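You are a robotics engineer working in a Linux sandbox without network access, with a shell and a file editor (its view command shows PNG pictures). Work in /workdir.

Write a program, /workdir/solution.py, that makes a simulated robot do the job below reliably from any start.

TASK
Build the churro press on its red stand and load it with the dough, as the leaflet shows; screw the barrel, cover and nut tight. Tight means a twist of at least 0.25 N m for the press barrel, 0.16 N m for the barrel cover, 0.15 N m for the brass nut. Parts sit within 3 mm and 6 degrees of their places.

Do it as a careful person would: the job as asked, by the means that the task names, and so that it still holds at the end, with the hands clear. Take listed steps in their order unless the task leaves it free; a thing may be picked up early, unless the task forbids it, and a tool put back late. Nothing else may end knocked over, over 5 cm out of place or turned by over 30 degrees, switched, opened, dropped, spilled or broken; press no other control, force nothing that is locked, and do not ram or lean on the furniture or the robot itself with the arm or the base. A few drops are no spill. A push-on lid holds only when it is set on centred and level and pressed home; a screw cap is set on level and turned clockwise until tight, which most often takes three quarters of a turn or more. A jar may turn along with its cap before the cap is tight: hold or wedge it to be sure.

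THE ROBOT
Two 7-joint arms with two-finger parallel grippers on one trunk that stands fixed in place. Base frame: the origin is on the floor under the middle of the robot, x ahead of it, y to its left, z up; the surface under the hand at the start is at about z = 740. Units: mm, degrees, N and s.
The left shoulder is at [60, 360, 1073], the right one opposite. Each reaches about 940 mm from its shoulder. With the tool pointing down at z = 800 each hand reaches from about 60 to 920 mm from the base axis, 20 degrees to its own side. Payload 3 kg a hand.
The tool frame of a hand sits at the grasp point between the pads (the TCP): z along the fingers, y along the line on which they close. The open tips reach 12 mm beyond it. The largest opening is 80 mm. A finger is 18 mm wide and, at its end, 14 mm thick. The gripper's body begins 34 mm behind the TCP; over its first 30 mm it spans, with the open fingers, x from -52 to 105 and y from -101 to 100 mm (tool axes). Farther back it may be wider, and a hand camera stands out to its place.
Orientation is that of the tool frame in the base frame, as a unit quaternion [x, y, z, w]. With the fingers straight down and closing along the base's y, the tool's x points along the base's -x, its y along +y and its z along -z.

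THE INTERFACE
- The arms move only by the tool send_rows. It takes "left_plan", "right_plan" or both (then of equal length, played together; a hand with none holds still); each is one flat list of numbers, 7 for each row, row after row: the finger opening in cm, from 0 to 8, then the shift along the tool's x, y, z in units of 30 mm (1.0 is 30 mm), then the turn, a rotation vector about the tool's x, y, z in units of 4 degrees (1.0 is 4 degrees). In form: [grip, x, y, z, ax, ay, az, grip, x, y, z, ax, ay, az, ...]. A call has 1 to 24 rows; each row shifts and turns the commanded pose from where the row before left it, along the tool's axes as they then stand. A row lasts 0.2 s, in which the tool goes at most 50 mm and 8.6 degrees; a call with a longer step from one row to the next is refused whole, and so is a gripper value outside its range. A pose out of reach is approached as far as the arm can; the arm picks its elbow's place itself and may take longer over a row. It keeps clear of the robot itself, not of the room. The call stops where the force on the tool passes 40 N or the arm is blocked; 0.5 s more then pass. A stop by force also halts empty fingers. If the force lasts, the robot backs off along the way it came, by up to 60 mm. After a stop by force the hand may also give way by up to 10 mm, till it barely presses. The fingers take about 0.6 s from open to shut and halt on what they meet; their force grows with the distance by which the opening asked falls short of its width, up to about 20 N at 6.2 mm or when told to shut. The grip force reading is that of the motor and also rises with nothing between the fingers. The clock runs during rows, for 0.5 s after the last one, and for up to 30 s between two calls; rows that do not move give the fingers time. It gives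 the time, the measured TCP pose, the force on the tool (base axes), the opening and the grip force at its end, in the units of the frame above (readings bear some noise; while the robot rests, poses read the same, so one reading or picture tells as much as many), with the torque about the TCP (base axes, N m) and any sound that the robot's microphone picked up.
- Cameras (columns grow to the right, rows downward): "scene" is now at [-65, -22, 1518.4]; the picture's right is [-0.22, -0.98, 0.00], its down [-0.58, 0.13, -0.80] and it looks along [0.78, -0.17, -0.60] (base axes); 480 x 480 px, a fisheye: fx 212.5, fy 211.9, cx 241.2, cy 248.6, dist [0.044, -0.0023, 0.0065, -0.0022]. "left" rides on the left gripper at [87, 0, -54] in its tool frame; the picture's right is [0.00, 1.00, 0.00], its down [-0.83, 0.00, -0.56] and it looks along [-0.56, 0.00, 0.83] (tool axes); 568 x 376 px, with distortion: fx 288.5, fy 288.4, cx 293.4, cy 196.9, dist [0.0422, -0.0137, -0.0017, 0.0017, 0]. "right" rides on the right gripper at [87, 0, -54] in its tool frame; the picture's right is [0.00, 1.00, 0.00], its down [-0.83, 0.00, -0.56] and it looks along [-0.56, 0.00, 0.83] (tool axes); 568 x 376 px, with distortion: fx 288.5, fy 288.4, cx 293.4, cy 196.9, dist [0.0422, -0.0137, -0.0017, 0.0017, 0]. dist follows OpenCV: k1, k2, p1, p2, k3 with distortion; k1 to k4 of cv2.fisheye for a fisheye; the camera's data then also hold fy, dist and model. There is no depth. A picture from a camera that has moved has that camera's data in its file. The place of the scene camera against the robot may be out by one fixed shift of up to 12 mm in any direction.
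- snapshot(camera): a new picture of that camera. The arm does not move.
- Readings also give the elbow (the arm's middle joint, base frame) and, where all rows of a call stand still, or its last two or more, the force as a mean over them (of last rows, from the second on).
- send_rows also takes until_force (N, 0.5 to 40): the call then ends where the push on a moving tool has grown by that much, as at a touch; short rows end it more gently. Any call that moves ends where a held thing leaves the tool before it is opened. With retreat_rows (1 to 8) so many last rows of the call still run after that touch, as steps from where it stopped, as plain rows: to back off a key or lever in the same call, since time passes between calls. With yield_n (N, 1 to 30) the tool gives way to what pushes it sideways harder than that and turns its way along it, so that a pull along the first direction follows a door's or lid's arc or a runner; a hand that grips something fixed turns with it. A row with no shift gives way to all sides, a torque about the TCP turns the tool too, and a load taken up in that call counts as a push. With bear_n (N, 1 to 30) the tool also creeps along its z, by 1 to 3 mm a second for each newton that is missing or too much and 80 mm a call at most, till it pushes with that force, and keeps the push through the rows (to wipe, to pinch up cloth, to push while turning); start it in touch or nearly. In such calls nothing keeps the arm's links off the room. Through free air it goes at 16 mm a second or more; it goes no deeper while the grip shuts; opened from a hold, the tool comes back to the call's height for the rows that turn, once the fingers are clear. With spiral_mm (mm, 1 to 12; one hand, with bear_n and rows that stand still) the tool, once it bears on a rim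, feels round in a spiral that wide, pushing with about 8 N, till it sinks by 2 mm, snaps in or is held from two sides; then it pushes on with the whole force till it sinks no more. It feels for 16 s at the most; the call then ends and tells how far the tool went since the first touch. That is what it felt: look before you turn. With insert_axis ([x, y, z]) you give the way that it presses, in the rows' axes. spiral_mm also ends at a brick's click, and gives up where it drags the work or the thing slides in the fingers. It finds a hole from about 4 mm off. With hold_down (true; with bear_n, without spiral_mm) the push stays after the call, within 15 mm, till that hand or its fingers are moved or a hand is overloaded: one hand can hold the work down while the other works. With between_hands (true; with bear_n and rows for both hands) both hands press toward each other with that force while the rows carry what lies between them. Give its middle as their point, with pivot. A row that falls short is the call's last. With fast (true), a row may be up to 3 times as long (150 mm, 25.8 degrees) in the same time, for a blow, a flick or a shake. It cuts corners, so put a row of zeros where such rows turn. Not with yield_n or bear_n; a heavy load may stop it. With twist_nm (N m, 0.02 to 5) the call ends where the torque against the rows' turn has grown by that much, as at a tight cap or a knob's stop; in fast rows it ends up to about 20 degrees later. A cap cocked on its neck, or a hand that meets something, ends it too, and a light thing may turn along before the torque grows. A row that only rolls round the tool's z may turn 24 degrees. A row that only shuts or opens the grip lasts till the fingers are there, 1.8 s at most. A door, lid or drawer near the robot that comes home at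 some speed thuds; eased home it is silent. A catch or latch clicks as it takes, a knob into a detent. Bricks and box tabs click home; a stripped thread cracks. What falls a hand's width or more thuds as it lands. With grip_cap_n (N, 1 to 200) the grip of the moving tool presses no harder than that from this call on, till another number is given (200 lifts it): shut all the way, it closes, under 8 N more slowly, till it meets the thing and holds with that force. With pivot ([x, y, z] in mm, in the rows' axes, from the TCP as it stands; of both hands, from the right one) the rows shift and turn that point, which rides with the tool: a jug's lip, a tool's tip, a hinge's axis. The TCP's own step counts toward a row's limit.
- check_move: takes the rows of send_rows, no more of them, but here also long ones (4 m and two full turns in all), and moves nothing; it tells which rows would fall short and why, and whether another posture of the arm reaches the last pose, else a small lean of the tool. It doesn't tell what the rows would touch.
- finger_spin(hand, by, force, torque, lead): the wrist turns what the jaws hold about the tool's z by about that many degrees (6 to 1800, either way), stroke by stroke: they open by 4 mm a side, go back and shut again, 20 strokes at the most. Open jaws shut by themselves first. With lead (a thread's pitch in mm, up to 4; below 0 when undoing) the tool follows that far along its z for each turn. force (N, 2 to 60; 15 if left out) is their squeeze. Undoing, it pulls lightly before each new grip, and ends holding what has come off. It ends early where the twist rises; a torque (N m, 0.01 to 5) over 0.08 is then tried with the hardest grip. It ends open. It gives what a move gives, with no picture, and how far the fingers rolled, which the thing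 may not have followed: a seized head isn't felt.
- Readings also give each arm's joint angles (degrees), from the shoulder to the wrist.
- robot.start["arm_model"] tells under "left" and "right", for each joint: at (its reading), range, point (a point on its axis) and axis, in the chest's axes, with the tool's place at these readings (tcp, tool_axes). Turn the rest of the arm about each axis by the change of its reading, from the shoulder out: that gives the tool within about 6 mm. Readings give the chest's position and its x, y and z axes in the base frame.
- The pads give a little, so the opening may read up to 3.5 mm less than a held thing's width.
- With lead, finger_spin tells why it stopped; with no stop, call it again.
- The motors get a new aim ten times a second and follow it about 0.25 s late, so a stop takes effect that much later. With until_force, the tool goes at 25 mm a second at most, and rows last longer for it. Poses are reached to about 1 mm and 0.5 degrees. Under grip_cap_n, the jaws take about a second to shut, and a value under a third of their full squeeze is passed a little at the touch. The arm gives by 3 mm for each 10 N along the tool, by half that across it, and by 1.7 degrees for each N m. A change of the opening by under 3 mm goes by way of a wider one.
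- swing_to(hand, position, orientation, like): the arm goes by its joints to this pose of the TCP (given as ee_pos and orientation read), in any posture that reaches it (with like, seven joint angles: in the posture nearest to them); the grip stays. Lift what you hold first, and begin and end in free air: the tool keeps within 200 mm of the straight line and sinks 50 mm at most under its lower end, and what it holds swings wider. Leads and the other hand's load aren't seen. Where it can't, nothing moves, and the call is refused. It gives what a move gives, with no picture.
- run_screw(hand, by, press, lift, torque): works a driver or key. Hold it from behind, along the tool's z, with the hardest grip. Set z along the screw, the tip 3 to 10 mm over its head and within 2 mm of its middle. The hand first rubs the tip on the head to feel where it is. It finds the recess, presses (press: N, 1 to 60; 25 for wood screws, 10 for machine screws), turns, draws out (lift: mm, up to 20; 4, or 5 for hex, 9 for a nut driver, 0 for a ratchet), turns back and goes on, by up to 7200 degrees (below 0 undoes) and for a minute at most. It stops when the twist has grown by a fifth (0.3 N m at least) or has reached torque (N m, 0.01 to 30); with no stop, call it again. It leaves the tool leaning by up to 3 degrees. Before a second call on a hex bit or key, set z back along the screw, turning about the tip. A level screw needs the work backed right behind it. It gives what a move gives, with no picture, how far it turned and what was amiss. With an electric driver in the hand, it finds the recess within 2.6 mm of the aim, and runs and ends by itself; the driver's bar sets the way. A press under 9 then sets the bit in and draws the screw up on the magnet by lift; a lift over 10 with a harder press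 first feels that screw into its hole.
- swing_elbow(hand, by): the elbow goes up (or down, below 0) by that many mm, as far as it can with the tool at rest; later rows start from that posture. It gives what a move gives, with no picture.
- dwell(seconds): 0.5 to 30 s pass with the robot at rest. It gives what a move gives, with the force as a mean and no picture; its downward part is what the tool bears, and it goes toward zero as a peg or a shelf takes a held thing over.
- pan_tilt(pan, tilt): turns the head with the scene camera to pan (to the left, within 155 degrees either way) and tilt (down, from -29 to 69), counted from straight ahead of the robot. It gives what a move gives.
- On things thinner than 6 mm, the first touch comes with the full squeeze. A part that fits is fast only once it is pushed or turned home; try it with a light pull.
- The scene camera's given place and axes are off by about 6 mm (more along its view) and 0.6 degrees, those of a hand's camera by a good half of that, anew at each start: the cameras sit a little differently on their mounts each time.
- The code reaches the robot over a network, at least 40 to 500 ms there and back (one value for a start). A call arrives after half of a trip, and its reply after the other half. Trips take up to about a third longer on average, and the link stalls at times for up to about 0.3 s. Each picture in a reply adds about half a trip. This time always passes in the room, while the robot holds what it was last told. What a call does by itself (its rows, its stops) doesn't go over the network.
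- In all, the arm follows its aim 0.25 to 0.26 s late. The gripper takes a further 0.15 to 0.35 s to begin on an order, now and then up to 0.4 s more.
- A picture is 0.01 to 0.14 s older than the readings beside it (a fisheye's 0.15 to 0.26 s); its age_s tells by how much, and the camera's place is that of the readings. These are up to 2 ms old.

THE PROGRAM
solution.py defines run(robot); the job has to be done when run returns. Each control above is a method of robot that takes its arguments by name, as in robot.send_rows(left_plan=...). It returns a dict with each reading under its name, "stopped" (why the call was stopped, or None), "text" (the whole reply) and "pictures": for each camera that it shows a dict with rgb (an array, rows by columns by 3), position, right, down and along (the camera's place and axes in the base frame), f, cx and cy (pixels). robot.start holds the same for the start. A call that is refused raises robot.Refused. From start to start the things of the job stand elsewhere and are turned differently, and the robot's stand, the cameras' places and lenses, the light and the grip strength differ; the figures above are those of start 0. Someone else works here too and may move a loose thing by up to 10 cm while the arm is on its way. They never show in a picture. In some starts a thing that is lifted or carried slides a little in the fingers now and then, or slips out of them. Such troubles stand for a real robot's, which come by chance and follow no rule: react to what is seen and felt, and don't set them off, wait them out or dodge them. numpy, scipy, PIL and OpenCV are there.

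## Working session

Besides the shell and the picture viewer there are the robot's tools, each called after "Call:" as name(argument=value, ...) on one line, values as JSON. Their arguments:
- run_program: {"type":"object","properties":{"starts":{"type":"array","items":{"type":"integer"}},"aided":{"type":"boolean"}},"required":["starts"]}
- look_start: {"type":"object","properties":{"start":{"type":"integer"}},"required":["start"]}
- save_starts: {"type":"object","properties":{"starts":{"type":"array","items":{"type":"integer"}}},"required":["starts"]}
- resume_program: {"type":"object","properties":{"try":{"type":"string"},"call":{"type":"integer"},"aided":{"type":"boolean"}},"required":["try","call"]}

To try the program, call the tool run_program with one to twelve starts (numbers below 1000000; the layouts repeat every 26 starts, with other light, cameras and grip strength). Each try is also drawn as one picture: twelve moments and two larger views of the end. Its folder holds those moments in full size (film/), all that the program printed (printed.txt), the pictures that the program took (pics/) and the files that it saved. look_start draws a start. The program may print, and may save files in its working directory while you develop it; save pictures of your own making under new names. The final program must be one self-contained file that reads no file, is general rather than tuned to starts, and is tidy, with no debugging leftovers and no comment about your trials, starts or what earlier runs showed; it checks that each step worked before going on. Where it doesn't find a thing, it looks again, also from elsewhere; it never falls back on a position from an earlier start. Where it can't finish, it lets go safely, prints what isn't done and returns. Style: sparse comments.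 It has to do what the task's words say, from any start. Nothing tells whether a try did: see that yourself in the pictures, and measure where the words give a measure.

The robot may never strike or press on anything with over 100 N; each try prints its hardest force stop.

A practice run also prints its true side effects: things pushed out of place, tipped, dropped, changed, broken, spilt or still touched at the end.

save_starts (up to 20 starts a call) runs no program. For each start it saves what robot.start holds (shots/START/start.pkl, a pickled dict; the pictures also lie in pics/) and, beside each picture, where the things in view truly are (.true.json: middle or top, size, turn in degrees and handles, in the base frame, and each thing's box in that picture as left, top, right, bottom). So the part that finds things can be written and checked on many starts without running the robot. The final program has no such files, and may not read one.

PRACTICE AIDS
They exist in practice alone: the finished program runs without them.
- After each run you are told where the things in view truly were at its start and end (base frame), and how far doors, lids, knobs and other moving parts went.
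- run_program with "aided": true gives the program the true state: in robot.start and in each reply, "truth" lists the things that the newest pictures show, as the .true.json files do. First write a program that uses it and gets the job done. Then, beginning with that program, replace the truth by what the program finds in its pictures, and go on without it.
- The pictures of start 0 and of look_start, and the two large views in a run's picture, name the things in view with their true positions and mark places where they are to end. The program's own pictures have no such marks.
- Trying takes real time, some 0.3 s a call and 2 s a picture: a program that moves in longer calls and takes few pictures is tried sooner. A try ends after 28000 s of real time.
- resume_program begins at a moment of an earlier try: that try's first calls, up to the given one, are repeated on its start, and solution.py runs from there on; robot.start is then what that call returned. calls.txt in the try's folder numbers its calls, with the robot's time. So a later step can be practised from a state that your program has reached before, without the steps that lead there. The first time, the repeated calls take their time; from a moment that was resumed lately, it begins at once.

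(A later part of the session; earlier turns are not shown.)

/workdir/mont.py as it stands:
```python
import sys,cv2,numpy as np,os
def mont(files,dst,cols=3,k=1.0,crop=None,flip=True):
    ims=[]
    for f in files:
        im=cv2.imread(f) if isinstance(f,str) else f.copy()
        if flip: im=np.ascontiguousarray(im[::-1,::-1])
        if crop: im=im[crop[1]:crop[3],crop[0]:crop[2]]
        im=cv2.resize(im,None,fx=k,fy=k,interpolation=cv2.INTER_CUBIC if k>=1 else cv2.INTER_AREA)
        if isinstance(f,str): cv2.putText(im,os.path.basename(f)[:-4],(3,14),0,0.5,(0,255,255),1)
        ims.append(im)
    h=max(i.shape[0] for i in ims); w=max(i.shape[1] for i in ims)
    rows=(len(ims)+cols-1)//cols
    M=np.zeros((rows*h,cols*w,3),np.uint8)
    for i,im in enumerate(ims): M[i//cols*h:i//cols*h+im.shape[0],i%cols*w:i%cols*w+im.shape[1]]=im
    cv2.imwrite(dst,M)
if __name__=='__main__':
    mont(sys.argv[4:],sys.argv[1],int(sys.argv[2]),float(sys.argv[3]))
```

```bash
cd /workdir; d=$(ls -d runs/* | tail -1); cat $d/printed.txt | cut -c1-300 | head -62; tail -1 $d/calls.txt; python3 mont.py v/m1.png 4 0.75 $(ls $d/pics/*t.png | tail -n +3)
```

```text
   grip t 16.8 [604.6 268.1 764.8] yaw 66.1 -0.5 F [ 0.24  0.14 -0.06] M [0.01 0.05 0.01] w 47.5 
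   touch t 30.7 [557.9 -16.5 810.7] yaw -85.9 -0.0 F [ 1.4 -3.4 -2.9] M [-0.06  0.   -0.06] w 47.5 stopped in row 7 (left hand): the force on the tool changed by as much as w
   grip t 49.5 [509.5 144.1 757. ] yaw -0.2 -0.0 F [-0.06  0.16  0.05] M [-0.01  0.02 -0.01] w 35.1 
   touch t 63.9 [557.6 -15.9 827.2] yaw 0.2 -0.0 F [0.1 0.6 0.8] M [0.02 0.   0.  ] w 35.1 stopped in row 4 (left hand): the force on the tool changed by as much as w
   spiral t 71.1 [559.1 -15.7 824.4] yaw -0.1 0.3 F [-0.9   1.03  6.98] M [ 0.   -0.02  0.01] w 35.1 the left tool went since the first touch: [-0.5, -0.3, -2.6] stopped in row 4 (left hand): the force on the tool passed its limit at 40 
   grip t 84.9 [428.8 322.7 753.3] yaw -30.0 0.1 F [-0.16 -0.13 -0.11] M [-0.06  0.01 -0.02] w 58.3 
   touch t 99.1 [557.5 -15.6 822. ] yaw -90.2 0.2 F [-0.3 -0.5 -1. ] M [-0.03  0.02  0.  ] w 58.3 stopped in row 6 (left hand): the force on the tool changed by as much as w
   spiral t 106.4 [556.1 -16.  810.3] yaw -89.8 0.2 F [-0.31  0.19  6.8 ] M [-0.03 -0.05 -0.02] w 58.3 the left tool went since the first touch: [-1.6, -0.6, 0.1] stopped in row 4 (left hand): it sank and bears again, or is held from two 
   grip t 123.9 [694.3 472.5 840.5] yaw -0.2 -0.1 F [-0.04  0.33 -0.04] M [ 0.02 -0.01 -0.01] w 58.9 
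   touch t 139.9 [558.  -16.6 910.8] yaw -44.9 -0.1 F [ 0.7  0.3 -2.6] M [-0.06  0.   -0.01] w 56.7 stopped in row 6 (left hand): the force on the tool changed by as much as w
   spin t 162.5 [558.5 -16.3 909.7] yaw -75.0 0.4 F [ 1.4  1.6 -0.3] M [ 0.07 -0.11 -0.02] w 80.0 stopped: the force on the tool changed by as much as was asked; the commanded pose is now the measured one fingers rolled: 210.0 strokes: 2 the force on the tool changed by as much as was asked; the com
   grip t 177.3 [772.2 268.2 813.2] yaw -0.1 -0.1 F [-0.02 -0.03 -0.04] M [ 0.02 -0.02  0.02] w 41.7 
   touch t 188.7 [558.6 -15.2 931.3] yaw 0.0 -0.2 F [-0.8  0.2 -1.2] M [ 0.   -0.02 -0.01] w 41.7 
   TRUE ('barrel', ([620.0, -27.0, 784.0], 91.0, 91)) ('roll', ([656.0, 686.0, 762.0], -91.0, 90))
   grip t 212.5 [685.1  40.8 855.1] yaw 58.2 0.3 F [ 0.21 -0.13 -0.24] M [-0.03 -0.01  0.02] w 9.2 
   touch t 224.9 [557.6 -15.5 992.9] yaw 4.1 0.2 F [-0.5  0.2 -1.2] M [0.02 0.01 0.  ] w 9.2 
   TRUE ('barrel', ([620.0, -27.0, 784.0], 91.0, 91)) ('roll', ([644.0, 1159.0, 22.0], -88.0, 90)) ('plunger', ([651.0, 205.0, 754.0], 109.0, 100))
   grip t 248.2 [775.  -21.8 765.2] yaw 190.2 44.8 F [ 0.5  0.5 -0.4] M [ 0.    0.04 -0.01] w 59.5 
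[  26.3   34.6   -3.9   94.   -45.3   10.7 -124.3] (array([[  42.65,   35.88,  -21.38,   97.5 ,  -16.57,    5.69, -144.2 ]]), array([ True]))
   down t 261.6 [ 557.7  -16.7 1011.1] yaw 214.6 44.9 F [ 0.5 -0.1 -1.1] M [0.01 0.   0.01] w 59.5 
   down t 263.6 [557.8 -16.7 981.5] yaw 214.6 44.9 F [ 0.8 -0.3 -0.6] M [0.02 0.03 0.  ] w 59.5 
   down t 265.6 [557.8 -17.2 951.8] yaw 214.6 44.9 F [ 0.1 -0.5 -1.4] M [-0.03 -0.01  0.  ] w 59.5 
   down t 267.5 [558.5 -16.  927. ] yaw 214.6 44.9 F [ 0.   0.9 -2. ] M [ 0.01 -0.03 -0.02] w 59.5 
   TRUE ('barrel', ([620.0, -27.0, 784.0], 91.0, 91)) ('roll', ([644.0, 1159.0, 22.0], -88.0, 90)) ('plunger', ([651.0, 205.0, 754.0], 109.0, 100)) ('cover', ([558.0, -16.0, 914.0], -8.0, 0))
   stroke t 272.4 [558.3 -15.9 898.5] yaw 104.5 45.2 F [ 0.2  0.2 -0.7] M [-0.02  0.    0.02] w 59.5 
[102.4  83.  -81.3  95.1  37.8  79.  -87.6] (array([[ 47.84,  35.96,  -2.65,  95.05, -36.81,  78.73, -41.91]]), array([ True]))
   TRUE ('barrel', ([620.0, -27.0, 784.0], 91.0, 91)) ('plunger', ([651.0, 205.0, 754.0], 109.0, 100)) ('cover', ([841.0, 43.0, 770.0], 178.0, 90))
   stroke t 284.1 [558.4 -16.9 899. ] yaw 104.5 45.0 F [ 0.2 -0.1 -0.9] M [-0.01 -0.05 -0.02] w 0.2 
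   stroke t 295.7 [558.2 -16.8 901. ] yaw 105.0 45.4 F [0.1 0.8 1.4] M [0.03 0.03 0.  ] w 0.0 
   stroke t 303.9 [558.9 -15.9 901.3] yaw 206.6 44.7 F [-0.7  1.8  0.5] M [-0.06  0.01 -0.09] w 0.2 stopped in row 3 (right hand): the torque grew by the amount asked; the com
   tweak t 305.1 [559.9 -16.5 902.1] yaw 206.1 44.8 F [ 0.11  0.11 -0.11] M [ 0.   -0.01 -0.02] w 0.2 
   tweak t 306.4 [559.8 -16.4 902. ] yaw 205.5 44.7 F [ 0.12 -0.3   0.01] M [ 0.01 -0.02  0.01] w 0.2 
   tweak t 307.6 [559.8 -16.4 902. ] yaw 205.0 44.8 F [ 0.13 -0.26  0.01] M [0.   0.01 0.  ] w 0.2 
   tweak t 308.8 [559.9 -16.6 902. ] yaw 204.5 44.8 F [-0.21 -0.03 -0.08] M [-0.01 -0.01 -0.03] w 0.2 
   tweak t 310.0 [560.1 -17.  901.6] yaw 204.1 44.9 F [0.14 0.17 0.25] M [0.02 0.01 0.01] w 0.2 
   tweak t 311.3 [560.1 -16.9 901.7] yaw 203.6 44.8 F [ 0.49 -0.01 -0.21] M [-0.01 -0.03  0.03] w 0.2 
   tweak t 312.5 [560.1 -16.9 901.7] yaw 203.1 44.9 F [-0.21 -0.03 -0.02] M [-0.02 -0.02  0.  ] w 0.2 
   tweak t 313.7 [560.  -16.7 901.6] yaw 202.6 44.8 F [ 0.31 -0.37 -0.19] M [ 0.01 -0.04  0.01] w 0.2 
   TRUE ('stand', ([558.0, -16.0, 772.0], -86.0, 0)) ('barrel', ([620.0, -27.0, 784.0], 91.0, 91)) ('plunger', ([651.0, 205.0, 754.0], 109.0, 100)) ('cover', ([841.0, 43.0, 770.0], 178.0, 90))
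   grip t 339.2 [ 670.7 -302.2  754.4] yaw -58.1 -0.2 F [-0.19 -0.09  0.12] M [-0.02  0.02  0.02] w 23.6 
{'name': 'press plunger', 'centre': [651.0, 205.0, 754.0], 'size': [47.0, 47.0, 136.0], 'yaw': 109.0, 'tilt': 100, 'foot_top_z': [716.0, 792.0]}
Traceback (most recent call last):
  File "solution.py", line 321, in run
    yaw=wrap(P['yaw'],90); g=Pose(vec(P['centre'][:2],1036),yaw); a.move(g.at(1070)); a.settle(g); link('snapshot',camera='right'); a.feel(g.at(998)); brief(a,'handle')
                                                                  ~~~~~~^^^^^^^^^^^^
  File "solution.py", line 241, in move
    raise Trouble(f'the {self.name} arm was held up: {stop}')
<run_path>.Trouble: the right arm was held up: out of reach
213 346.2 s send_rows
```

```bash
cd /workdir; d=runs/014_start24; ls $d/film; awk '$2>135 && $2<192' $d/calls.txt | tr '\n' ';'; grep -A1 ' spin' $d/printed.txt | cut -c200-600; python3 -c "
from mont import *; import glob
f=sorted(glob.glob('$d/film/*'))
mont(f[3:9],'v/m1.png',3,2.2,(130,190,370,380),flip=False)"
```

```text
00_0s.png
01_13s.png
02_39s.png
03_56s.png
04_79s.png
05_97s.png
06_130s.png
07_172s.png
08_207s.png
09_248s.png
10_313s.png
11_346s.png
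90 135.4 s send_rows;91 136.2 s send_rows;92 137.0 s send_rows;93 138.0 s send_rows;94 139.9 s send_rows;95 162.5 s finger_spin;96 163.5 s send_rows;97 164.5 s send_rows;98 165.7 s send_rows;99 170.2 s send_rows;100 171.0 s send_rows;101 171.8 s send_rows;102 172.6 s send_rows;103 173.5 s send_rows;104 174.3 s send_rows;105 175.6 s send_rows;106 177.3 s send_rows;107 178.3 s send_rows;108 180.1 s send_rows;109 183.0 s send_rows;110 183.8 s send_rows;111 184.6 s send_rows;112 185.4 s send_rows;113 188.7 s send_rows;114 189.9 s send_rows;115 190.9 s send_rows;d one fingers rolled: 210.0 strokes: 2 the force on the tool changed by as much as was asked; the commanded pose i
```

View /workdir/v/m1.png

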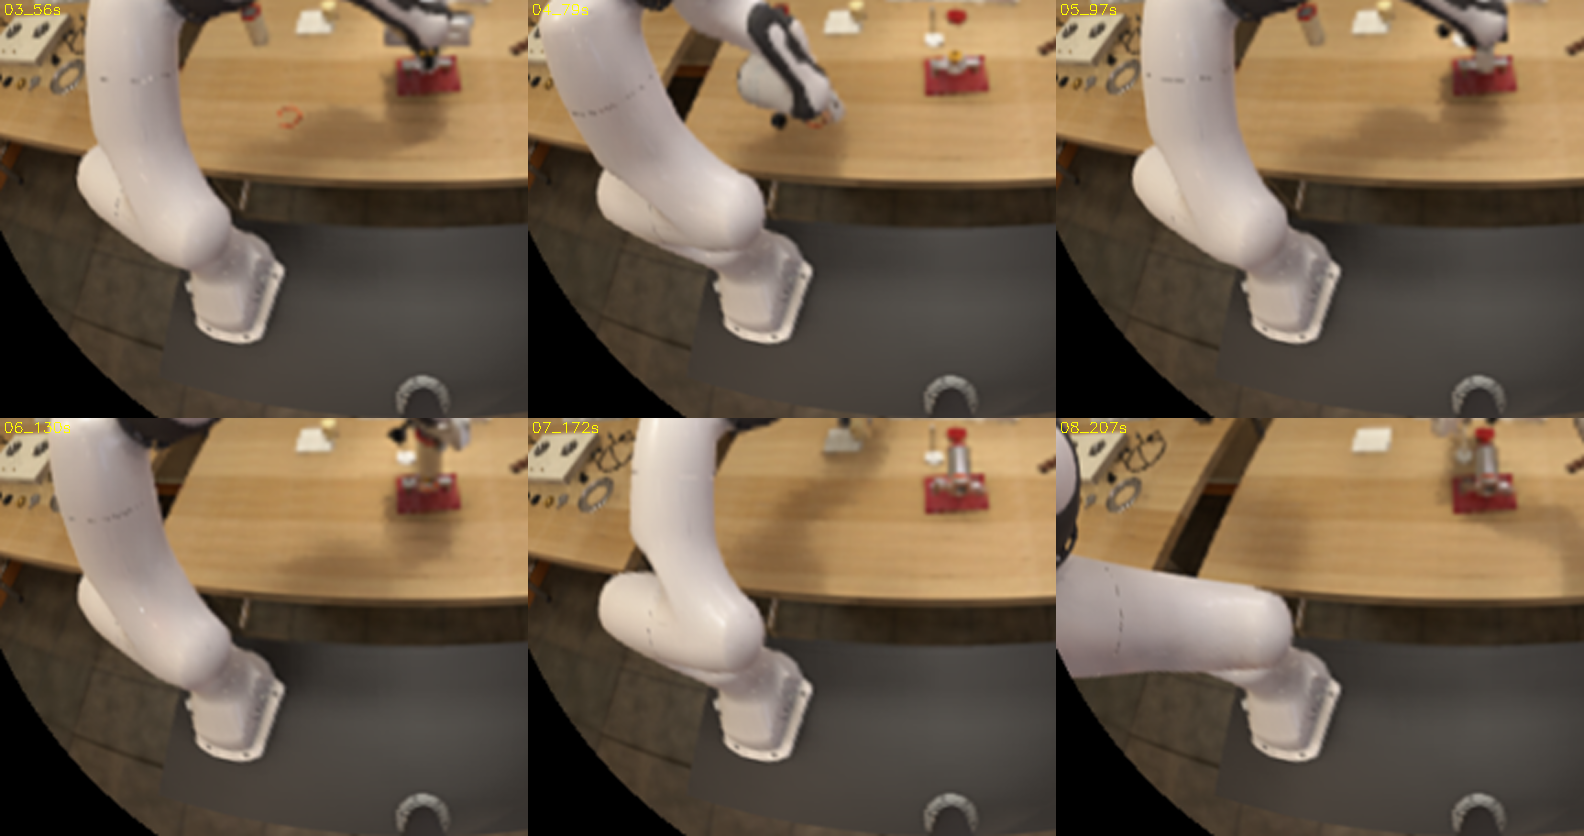

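```bash
cd /workdir && ls -la . src && cat src/a_base.py src/c_motion.py
```

```text
.:
total 112
drwxr-xr-x  8 agent agent  4096 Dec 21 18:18 .
drwxr-xr-x 22 root  root   4096 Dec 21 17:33 ..
-rw-r--r--  1 agent agent  2142 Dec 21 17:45 camu.py
-rw-r--r--  1 agent agent   304 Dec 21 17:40 ex1.py
-rw-r--r--  1 agent agent  1256 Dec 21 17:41 ex2.py
-rw-r--r--  1 agent agent  1157 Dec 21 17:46 ex3.py
-rw-r--r--  1 agent agent  1687 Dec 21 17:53 ex4.py
-rw-r--r--  1 agent agent   558 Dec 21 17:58 ex5.py
-rw-r--r--  1 agent agent  3659 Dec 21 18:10 ex6.py
-rw-r--r--  1 agent agent  1075 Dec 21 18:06 ex7.py
-rw-r--r--  1 agent agent  4758 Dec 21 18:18 ex8.py
-rw-r--r--  1 agent agent   708 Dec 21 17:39 layouts.py
-rw-r--r--  1 agent agent  4832 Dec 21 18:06 lib0.py
-rw-r--r--  1 agent agent   869 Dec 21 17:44 mont.py
drwxr-xr-x  2 agent agent  4096 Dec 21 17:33 pics
drwxr-xr-x 16 agent agent  4096 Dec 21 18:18 runs
drwxr-xr-x 28 agent agent  4096 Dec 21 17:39 shots
-rw-r--r--  1 agent agent 14699 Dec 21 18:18 solution.py
drwxr-xr-x  2 agent agent  4096 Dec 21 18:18 src
drwxr-xr-x  3 agent agent  4096 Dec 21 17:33 start0
-rw-r--r--  1 agent agent   635 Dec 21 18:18 t_ik.py
-rw-r--r--  1 agent agent   372 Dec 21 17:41 up.py
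drwxr-xr-x  2 agent agent  4096 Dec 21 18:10 v

src:
total 20
drwxr-xr-x 2 agent agent 4096 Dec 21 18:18 .
drwxr-xr-x 8 agent agent 4096 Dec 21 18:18 ..
-rw-r--r-- 1 agent agent 2152 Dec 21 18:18 a_base.py
-rw-r--r-- 1 agent agent 7789 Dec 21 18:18 c_motion.py
"""Builds the churro press on its stand, following the ten steps of the leaflet."""
from collections import namedtuple

import cv2
import numpy as np
from scipy import ndimage
from scipy.spatial.transform import Rotation

TABLE = 740.0
UP = np.array([0.0, 0.0, 1.0])


class Trouble(Exception):
    """A step did not go as planned."""


def vec(*values):
    return np.hstack(values).astype(float)


def norm(v):
    return np.linalg.norm(v, axis=-1)


def wrap(angle, period=360.0):
    return (angle + period / 2) % period - period / 2


def turn(rotvec):
    return Rotation.from_rotvec(rotvec, degrees=True).as_matrix()


def rotvec(matrix):
    return Rotation.from_matrix(matrix).as_rotvec(degrees=True)


def about_z(angle):
    c, s = np.cos(np.radians(angle)), np.sin(np.radians(angle))
    return np.array([[c, -s, 0], [s, c, 0], [0, 0, 1]])


def about_y(angle):
    c, s = np.cos(np.radians(angle)), np.sin(np.radians(angle))
    return np.array([[c, 0, s], [0, 1, 0], [-s, 0, c]])


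def bearing(v):
    return float(np.degrees(np.arctan2(v[1], v[0])))


class Frame(namedtuple('Frame', 'pos rot')):
    def points(self, local):
        return local @ self.rot.T + self.pos

    def local(self, points):
        return (points - self.pos) @ self.rot

    def then(self, other):
        return Frame(self.points(other.pos), self.rot @ other.rot)

    def inverse(self):
        return Frame(-self.pos @ self.rot, self.rot.T)

    @property
    def yaw(self):
        return bearing(self.rot[:, 0])

    @property
    def lean(self):
        return float(np.degrees(np.arccos(np.clip(self.rot[2, 2], -1, 1))))


class Pose(namedtuple('Pose', 'pos yaw tilt', defaults=[0.0])):
    """A tool pose whose fingers close level. Yaw is not wrapped; a positive tilt raises the camera."""

    @property
    def frame(self):
        return Frame(self.pos, about_z(self.yaw) @ about_y(self.tilt + 180))

    def at(self, z):
        return self._replace(pos=vec(self.pos[:2], z))

    def raised(self, dz):
        return self.at(self.pos[2] + dz)

    def towards(self, other, t):
        return Pose(*(a + (b - a) * t for a, b in zip(self, other)))


# ---------------------------------------------------------------- the arms

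class Lost(Trouble):
    """The held part left the fingers."""


class Link:
    """Passes calls to the robot and keeps its latest readings."""

    def __init__(self, robot):
        self.robot = robot
        self.now = robot.start

    def __call__(self, control, **arguments):
        try:
            reply = getattr(self.robot, control)(**arguments)
        except self.robot.Refused as refusal:
            raise Trouble(f'{control} was refused: {refusal}') from None
        if 'left_ee_pos' in reply:
            self.now = reply
        return reply


class Kinematics:
    HOME = np.array([0.0, -15, 0, 138, 0, 57, 0])

    def __init__(self, start, name):
        model = start['arm_model'][name]
        self.side = 1 if name == 'left' else -1
        self.zero, self.limits = np.array(model['at']), np.array(model['range'])
        self.points = np.array(model['point']) + start['chest position']
        self.axes = np.array(model['axis']) / norm(model['axis'])[:, None]
        self.tool = Frame(np.array(model['tcp']) + start['chest position'], np.array(model['tool_axes']).T)
        self.shoulder = self.points[0]

    def forward(self, joints):
        rot = np.tile(np.eye(3), (len(joints), 1, 1))
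        shift = np.zeros((len(joints), 3))
        points, axes = [], []
        for point, axis, angle in zip(self.points, self.axes, (joints - self.zero).T):
            points.append(rot @ point + shift)
            axes.append(rot @ axis)
            rot = rot @ turn(angle[:, None] * axis)
            shift = points[-1] - rot @ point
        return rot @ self.tool.pos + shift, rot @ self.tool.rot, np.stack(points, 1), np.stack(axes, 1)

    def heading(self, pos):
        return bearing(pos - self.shoulder)

    def solve(self, poses):
        """Joint angles near the usual posture, and whether they reach each pose."""
        pos = np.array([p.pos for p in poses])
        rot = np.array([p.frame.rot for p in poses])
        heading = np.array([self.heading(p.pos) for p in poses])
        seed = np.tile([0.0, 15, 0, 110, 0, 55, 0], (len(poses), 1))
        seed[:, 0] = -self.side * heading * 0.7
        seed[:, 2] = -self.side * heading * 0.3
        seed[:, 6] = self.side * (np.array([p.yaw for p in poses]) - heading)
        low, high = self.limits.T + [[6], [-6]]
        low[3] = 36
        joints = np.clip(seed, low, high)
        for i in range(30):
            at, axes_at, points, axes = self.forward(joints)
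            error = np.hstack([(pos - at) / 4, rotvec(rot @ axes_at.transpose(0, 2, 1))])
            jac = np.concatenate([np.radians(np.cross(axes, at[:, None] - points)) / 4, axes], 2)
            pull = 0.02 if i < 15 else 0.0
            step = np.linalg.solve(jac @ jac.transpose(0, 2, 1) + (pull + 0.003) * np.eye(7),
                                   jac @ error[..., None] + pull * (seed - joints)[..., None])[..., 0]
            step *= np.minimum(1, 20 / (np.abs(step).max(1, keepdims=True) + 1e-9))
            joints = np.clip(joints + step, low, high)
        same_winding = np.abs(joints[:, 6] - seed[:, 6]) < 110
        return joints, (norm(error) < 0.3) & same_winding

    def strain(self, poses):
        """How awkward each pose is: about 0 in the middle of the range, infinite out of reach."""
        joints, reached = self.solve(poses)
        room = np.minimum(joints - self.limits[:, 0], self.limits[:, 1] - joints)
        room[:, 3] = np.minimum(room[:, 3] + 10, joints[:, 3] - 22)
        cost = (np.maximum(0, 1 - room / 40) ** 2).sum(1) + (joints[:, 4] / 150) ** 2
        return np.where(reached, cost, np.inf)


class Arm:
    def __init__(self, link, name):
        self.link, self.name = link, name
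        self.kin = Kinematics(link.robot.start, name)
        self.side = self.kin.side
        self.rest = Pose(vec(470, self.side * 470, 1100), 0.0)
        self.jaws = float(np.clip(self.read('opening'), 0, 80))
        self.sync()

    def read(self, key):
        return np.array(self.link.now[f'{self.name}_{key}'], float)

    @property
    def frame(self):
        return Frame(self.read('ee_pos'), Rotation.from_quat(self.read('orientation')).as_matrix())

    @property
    def pose(self):
        pos, rot = self.frame
        wound = self.kin.heading(pos) + self.side * self.read('joint angles')[6]
        yaw = wound + wrap(bearing(rot[:, 1]) - 90 - wound)
        return Pose(pos, yaw, float(np.degrees(np.arctan2(rot[2, 0], -rot[2, 2]))))

    @property
    def force(self):
        return self.read('mean force' if f'{self.name}_mean force' in self.link.now else 'force')

    def sync(self):
        self.aim, self.aim_frame = self.pose, self.frame

    def send(self, poses, **options):
        """Plays one row for each pose and returns why it stopped, if it did."""
        for first in range(0, len(poses), 24):
            rows = []
            for pose in poses[first:first + 24]:
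                step = self.aim_frame.inverse().then(pose.frame)
                rows += [self.jaws / 10, *step.pos / 30, *rotvec(step.rot) / 4]
                self.aim, self.aim_frame = pose, pose.frame
            try:
                reply = self.link('send_rows', **{f'{self.name}_plan': [float(v) for v in rows]}, **options)
            except Trouble:
                self.sync()
                raise
            stop = reply['stopped'] or ('out of reach' if 'out of reach' in reply['text'] else None)
            if stop or 'bear_n' in options:
                self.sync()
            if stop and 'left the tool' in stop:
                raise Lost('the part slipped out of the fingers')
            if stop:
                return stop
        return None

    def line(self, goals, speed=40.0, spin=8.0):
        """Rows through the goals, easing in and out of each leg."""
        poses, last = [], self.aim
        for goal in goals:
            swing = np.hypot(goal.yaw - last.yaw, goal.tilt - last.tilt)
            only_rolls = abs(goal.tilt) + abs(last.tilt) < 0.01 and norm(goal.pos - last.pos) < 0.01
            count = max(norm(goal.pos - last.pos) / speed, swing / (2.5 * spin if only_rolls else spin))
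            steps = np.ones(max(1, int(np.ceil(count + (1 if count > 1.5 else 0)))))
            if count > 1.5:
                steps[[0, -1]] = 0.6, 0.4
            poses += [last.towards(goal, t) for t in np.cumsum(steps) / steps.sum()]
            last = goal
        return poses

    def move(self, *goals, speed=40.0, spin=7.5):
        stop = self.send(self.line(goals, speed, spin))
        if stop:
            raise Trouble(f'the {self.name} arm was held up: {stop}')

    def feel(self, goal, force=4.0, speed=5.0):
        """Moves slowly and tells whether it met something on the way."""
        return bool(self.send(self.line([goal], speed), until_force=force))

    def pause(self, rows=1, **options):
        return self.send([self.aim] * rows, **options)

    def settle(self, goal, within=0.5):
        """Comes to rest at the goal, correcting by the measured pose."""
        self.move(goal, speed=20)
        for _ in range(4):
            if norm(self.pose.pos - goal.pos) < within and abs(self.pose.yaw - goal.yaw) < 0.4:
                break
            self.pause()
            self.sync()
            if norm(self.pose.pos - goal.pos) >= within or abs(self.pose.yaw - goal.yaw) >= 0.4:
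                self.move(goal)

    def set_jaws(self, width):
        self.jaws = float(np.clip(width, 0, 80))
        self.pause()
        return float(self.read('opening'))

    def park(self):
        if norm(self.pose.pos - self.rest.pos) > 10 or abs(self.pose.yaw) + abs(self.pose.tilt) > 3:
            self.move(self.aim.at(max(self.aim.pos[2], 1080)), self.rest)
```

```bash
cd /workdir && cat ex8.py && cat camu.py mont.py && ls runs
```

```text
np.set_printoptions(precision=2, suppress=True, linewidth=200)
def brief(a,tag=''):
    r=a.link.now; p=a.pose
    known=('chest','head','elbow','joint','time','ee_pos','orientation','force','torque','opening','stopped in','stops so')
    extra=[l for l in r['text'].split('\n') if not any(k in l.split(':')[0] for k in known)]
    print('  ',tag,'t',r['time'],p.pos,'yaw %.1f %.1f'%(p.yaw,p.tilt),'F',a.force,'M',a.read('wrist_torque'),'w',a.read('opening'),*extra,(r['stopped'] or '')[:75])
def truth(link,cam='scene'):
    return {t['name'].split()[-1]:t for t in link('snapshot',camera=cam)['truth']}
def show(link,names,cam='scene'):
    T=truth(link,cam); print('   TRUE',*[(n,T.get(n) and (T[n]['centre'],T[n]['yaw'],T[n]['tilt'])) for n in names.split()])
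def pick(a,c,z,yaw,w,high,tilt=0):
    g=Pose(vec(c['centre'][:2],z),yaw,tilt); a.jaws=min(80,w+24)
    a.move(a.aim.at(max(high,a.aim.pos[2])),g.at(high),g.raised(20)); a.settle(g.raised(10)); a.feel(g); a.set_jaws(0); brief(a,'grip')
    a.move(g.raised(15),speed=10); a.move(g.at(high))
def release(a,w,up=60):
    a.set_jaws(w); a.move(a.aim.raised(15),speed=10); a.move(a.aim.raised(up))
def insert(a,S,yaw,high,z0,zs,tilt=0,sp=4):
    g=Pose(vec(S,zs),yaw,tilt); a.move(g.at(high),g.at(z0+10)); a.settle(g.at(z0)); a.feel(g.raised(-3)); brief(a,'touch')
    if a.pose.pos[2]>zs+1.5: a.pause(4,bear_n=9,spiral_mm=sp,insert_axis=list(-a.frame.rot[2])); brief(a,'spiral')
def run(robot):
    link=Link(robot); L=Arm(link,'left'); R=Arm(link,'right'); L.park(); R.park(); link('pan_tilt',pan=0,tilt=45); T=truth(link)
    S=np.array(T['stand']['centre'][:2]); sy=T['stand']['yaw']; a=L
    pick(a,T['collar'],765,T['collar']['yaw'],47,940); insert(a,S,sy,940,835,811); release(a,70,100)
    pick(a,T['nozzle'],757,0,36,940); insert(a,S,0,940,835,825); release(a,60,100)
    pick(a,T['ring'],753.5,-30,59,940); insert(a,S,-90,940,840,811.5); release(a,80,100)
    pick(a,T['barrel'],840,0,58,980); insert(a,S,-45,980,928,910)
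    link('finger_spin',hand='left',by=1500,force=20,torque=0.35,lead=2); a.sync(); a.jaws=72; brief(a,'spin'); release(a,80,80)
    pick(a,T['roll'],814,0,43,1020); insert(a,S,0,1020,990,934); release(a,70,80); show(link,'barrel roll',a.name)
    a.park(); a=R
    pick(a,T['plunger'],856,T['plunger']['yaw']-90,10,1060); insert(a,S,sy+90,1060,1042,996); release(a,50,80); show(link,'barrel roll plunger',a.name)
    a.move(Pose(vec(600,-300,1080),100),Pose(vec(700,-250,1000),190,45))
    pick(a,T['cover'],758,190,60,1000,45); print(a.read('joint angles'),a.kin.solve([a.aim])); link('snapshot',camera='right')
    a.move(a.aim.at(1070)); g=Pose(vec(S,1042),215,45); a.move(g.at(1070)); a.settle(g); link('snapshot',camera='right')
    for z in (1010,980,950,925):
        t=a.feel(g.at(z)); brief(a,'down')
        if t: break
    show(link,'barrel roll plunger cover',a.name); dn=list(-g.frame.rot[2])
    if a.pose.pos[2]>935.5: a.pause(4,bear_n=6,spiral_mm=2,insert_axis=dn); brief(a,'spiral'); show(link,'barrel roll plunger cover',a.name)
    for k in range(14):
        z=a.pose.pos[2]; e=Pose(vec(S,z-0.6),105,45)
        stop=a.send(a.line([e],spin=7.5),twist_nm=0.25,**(dict(bear_n=4,insert_axis=dn) if k==0 else {})); brief(a,'stroke')
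        if k==0: print(a.read('joint angles'),a.kin.solve([a.aim]))
        if stop: break
        z=a.pose.pos[2]; a.set_jaws(76); a.move(g.at(z)); a.set_jaws(0)
        if k%3==0: show(link,'barrel plunger cover',a.name)
    for i in range(8):
        a.send([a.aim._replace(yaw=a.aim.yaw-0.5)]*3); brief(a,'tweak')
        if abs(a.read('wrist_torque')[2])>0.22: break
    show(link,'stand barrel plunger cover',a.name)
    a.set_jaws(80); a.move(a.aim._replace(pos=a.aim.pos-a.frame.rot[:,2]*100),speed=25); a.move(Pose(vec(560,-330,1080),90))
    pick(a,T['handle'],754,T['handle']['yaw']-180,24,1070); P=truth(link)['plunger']; print(P)
    yaw=wrap(P['yaw'],90); g=Pose(vec(P['centre'][:2],1036),yaw); a.move(g.at(1070)); a.settle(g); link('snapshot',camera='right'); a.feel(g.at(998)); brief(a,'handle')
    if a.pose.pos[2]>1003: a.pause(4,bear_n=6,spiral_mm=2); brief(a,'spiral')
    release(a,50,70); show(link,'plunger handle',a.name)
    pick(a,T['nut'],754,wrap(T['nut']['yaw']+22.5,45),26,1070); P=truth(link)['plunger']
    g=Pose(vec(P['centre'][:2],1036),100); a.move(g.at(1070)); a.settle(g); link('snapshot',camera='right'); a.feel(g.at(1010)); brief(a,'nut'); show(link,'plunger handle nut',a.name)
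    a.pause(4,bear_n=6,spiral_mm=2); brief(a,'spiral'); show(link,'plunger handle nut',a.name)
    for i in range(5):
        link('finger_spin',hand='right',by=360,force=15,torque=0.2,lead=1); a.sync(); brief(a,'spin'); show(link,'plunger handle nut',a.name)
        if link.now['stopped']: break
import numpy as np, cv2, json
np.set_printoptions(precision=2, suppress=True, linewidth=200)
def load(png):
    d=json.load(open(png[:-4]+'.json'))
    for k in('position','right','down','along','dist'): d[k]=np.array(d[k],float)
    d['rgb']=cv2.imread(png)[:,:,::-1].copy()
    return d
def proj(c,P):
    P=np.asarray(P,float); q=(P-c['position'])@np.array([c['right'],c['down'],c['along']]).T
    x=q[...,0]/q[...,2]; y=q[...,1]/q[...,2]; r2=x*x+y*y
    k=c['dist']
    if c['model']=='fisheye':
        r=np.sqrt(r2)+1e-12; th=np.arctan2(np.hypot(q[...,0],q[...,1]),q[...,2]); td=th*(1+k[0]*th**2+k[1]*th**4+k[2]*th**6+k[3]*th**8)
        n=np.hypot(q[...,0],q[...,1])+1e-9
        xd=td*q[...,0]/n; yd=td*q[...,1]/n
    else:
        s=1+k[0]*r2+k[1]*r2**2+k[4]*r2**3
        xd=x*s+2*k[2]*x*y+k[3]*(r2+2*x*x); yd=y*s+k[2]*(r2+2*y*y)+2*k[3]*x*y
    return np.stack([c['f']*xd+c['cx'],c['fy']*yd+c['cy']],-1)
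def ortho(c,ctr,z,half=70,res=0.2):
    g=np.arange(-half,half,res)
    X=ctr[0]-g[:,None]+0*g[None]; Y=ctr[1]-g[None]+0*g[:,None]
    uv=proj(c,np.stack([X,Y,X*0+z],-1)).astype(np.float32)
    return cv2.remap(c['rgb'],uv[...,0],uv[...,1],cv2.INTER_CUBIC)
def vert(c,ctr,z0,z1,half=40,res=0.2):
    d=np.array(ctr[:2])-c['position'][:2]; d/=np.linalg.norm(d); s=np.array([d[1],-d[0]])
    g=np.arange(-half,half,res); z=np.arange(z1,z0,-res)
    P=np.stack([ctr[0]+g[None]*s[0]+0*z[:,None],ctr[1]+g[None]*s[1]+0*z[:,None],z[:,None]+0*g[None]],-1)
    uv=proj(c,P).astype(np.float32)
    return cv2.remap(c['rgb'],uv[...,0],uv[...,1],cv2.INTER_CUBIC)
def ruler(im,res,z1=None):
    im=np.ascontiguousarray(im[:,:,::-1]); h,w=im.shape[:2]
    for i in range(-200,200,5):
        x=int(w/2+i/res); 
        if 0<=x<w:
            cv2.line(im,(x,0),(x,12 if i%10==0 else 6),(0,255,0),1)
            if i%10==0: cv2.putText(im,str(i),(x-8,24),0,0.35,(0,255,0),1)
    for i in range(-200,1200,5):
        y=int(h/2+i/res) if z1 is None else int((z1-i)/res)
        if 0<=y<h:
            cv2.line(im,(0,y),(12 if i%10==0 else 6,y),(0,255,0),1)
            if i%10==0: cv2.putText(im,str(i),(14,y+4),0,0.35,(0,255,0),1)
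    return im
import sys,cv2,numpy as np,os
def mont(files,dst,cols=3,k=1.0,crop=None,flip=True):
    ims=[]
    for f in files:
        im=cv2.imread(f) if isinstance(f,str) else f.copy()
        if flip: im=np.ascontiguousarray(im[::-1,::-1])
        if crop: im=im[crop[1]:crop[3],crop[0]:crop[2]]
        im=cv2.resize(im,None,fx=k,fy=k,interpolation=cv2.INTER_CUBIC if k>=1 else cv2.INTER_AREA)
        if isinstance(f,str): cv2.putText(im,os.path.basename(f)[:-4],(3,14),0,0.5,(0,255,255),1)
        ims.append(im)
    h=max(i.shape[0] for i in ims); w=max(i.shape[1] for i in ims)
    rows=(len(ims)+cols-1)//cols
    M=np.zeros((rows*h,cols*w,3),np.uint8)
    for i,im in enumerate(ims): M[i//cols*h:i//cols*h+im.shape[0],i%cols*w:i%cols*w+im.shape[1]]=im
    cv2.imwrite(dst,M)
if __name__=='__main__':
    mont(sys.argv[4:],sys.argv[1],int(sys.argv[2]),float(sys.argv[3]))
002_start1
004_start0
005_start0
006_start0
007_start4
008_start14
009_start14
010_start14
011_start14
012_start10
012_start14
012_start24
013_start24
014_start24
```

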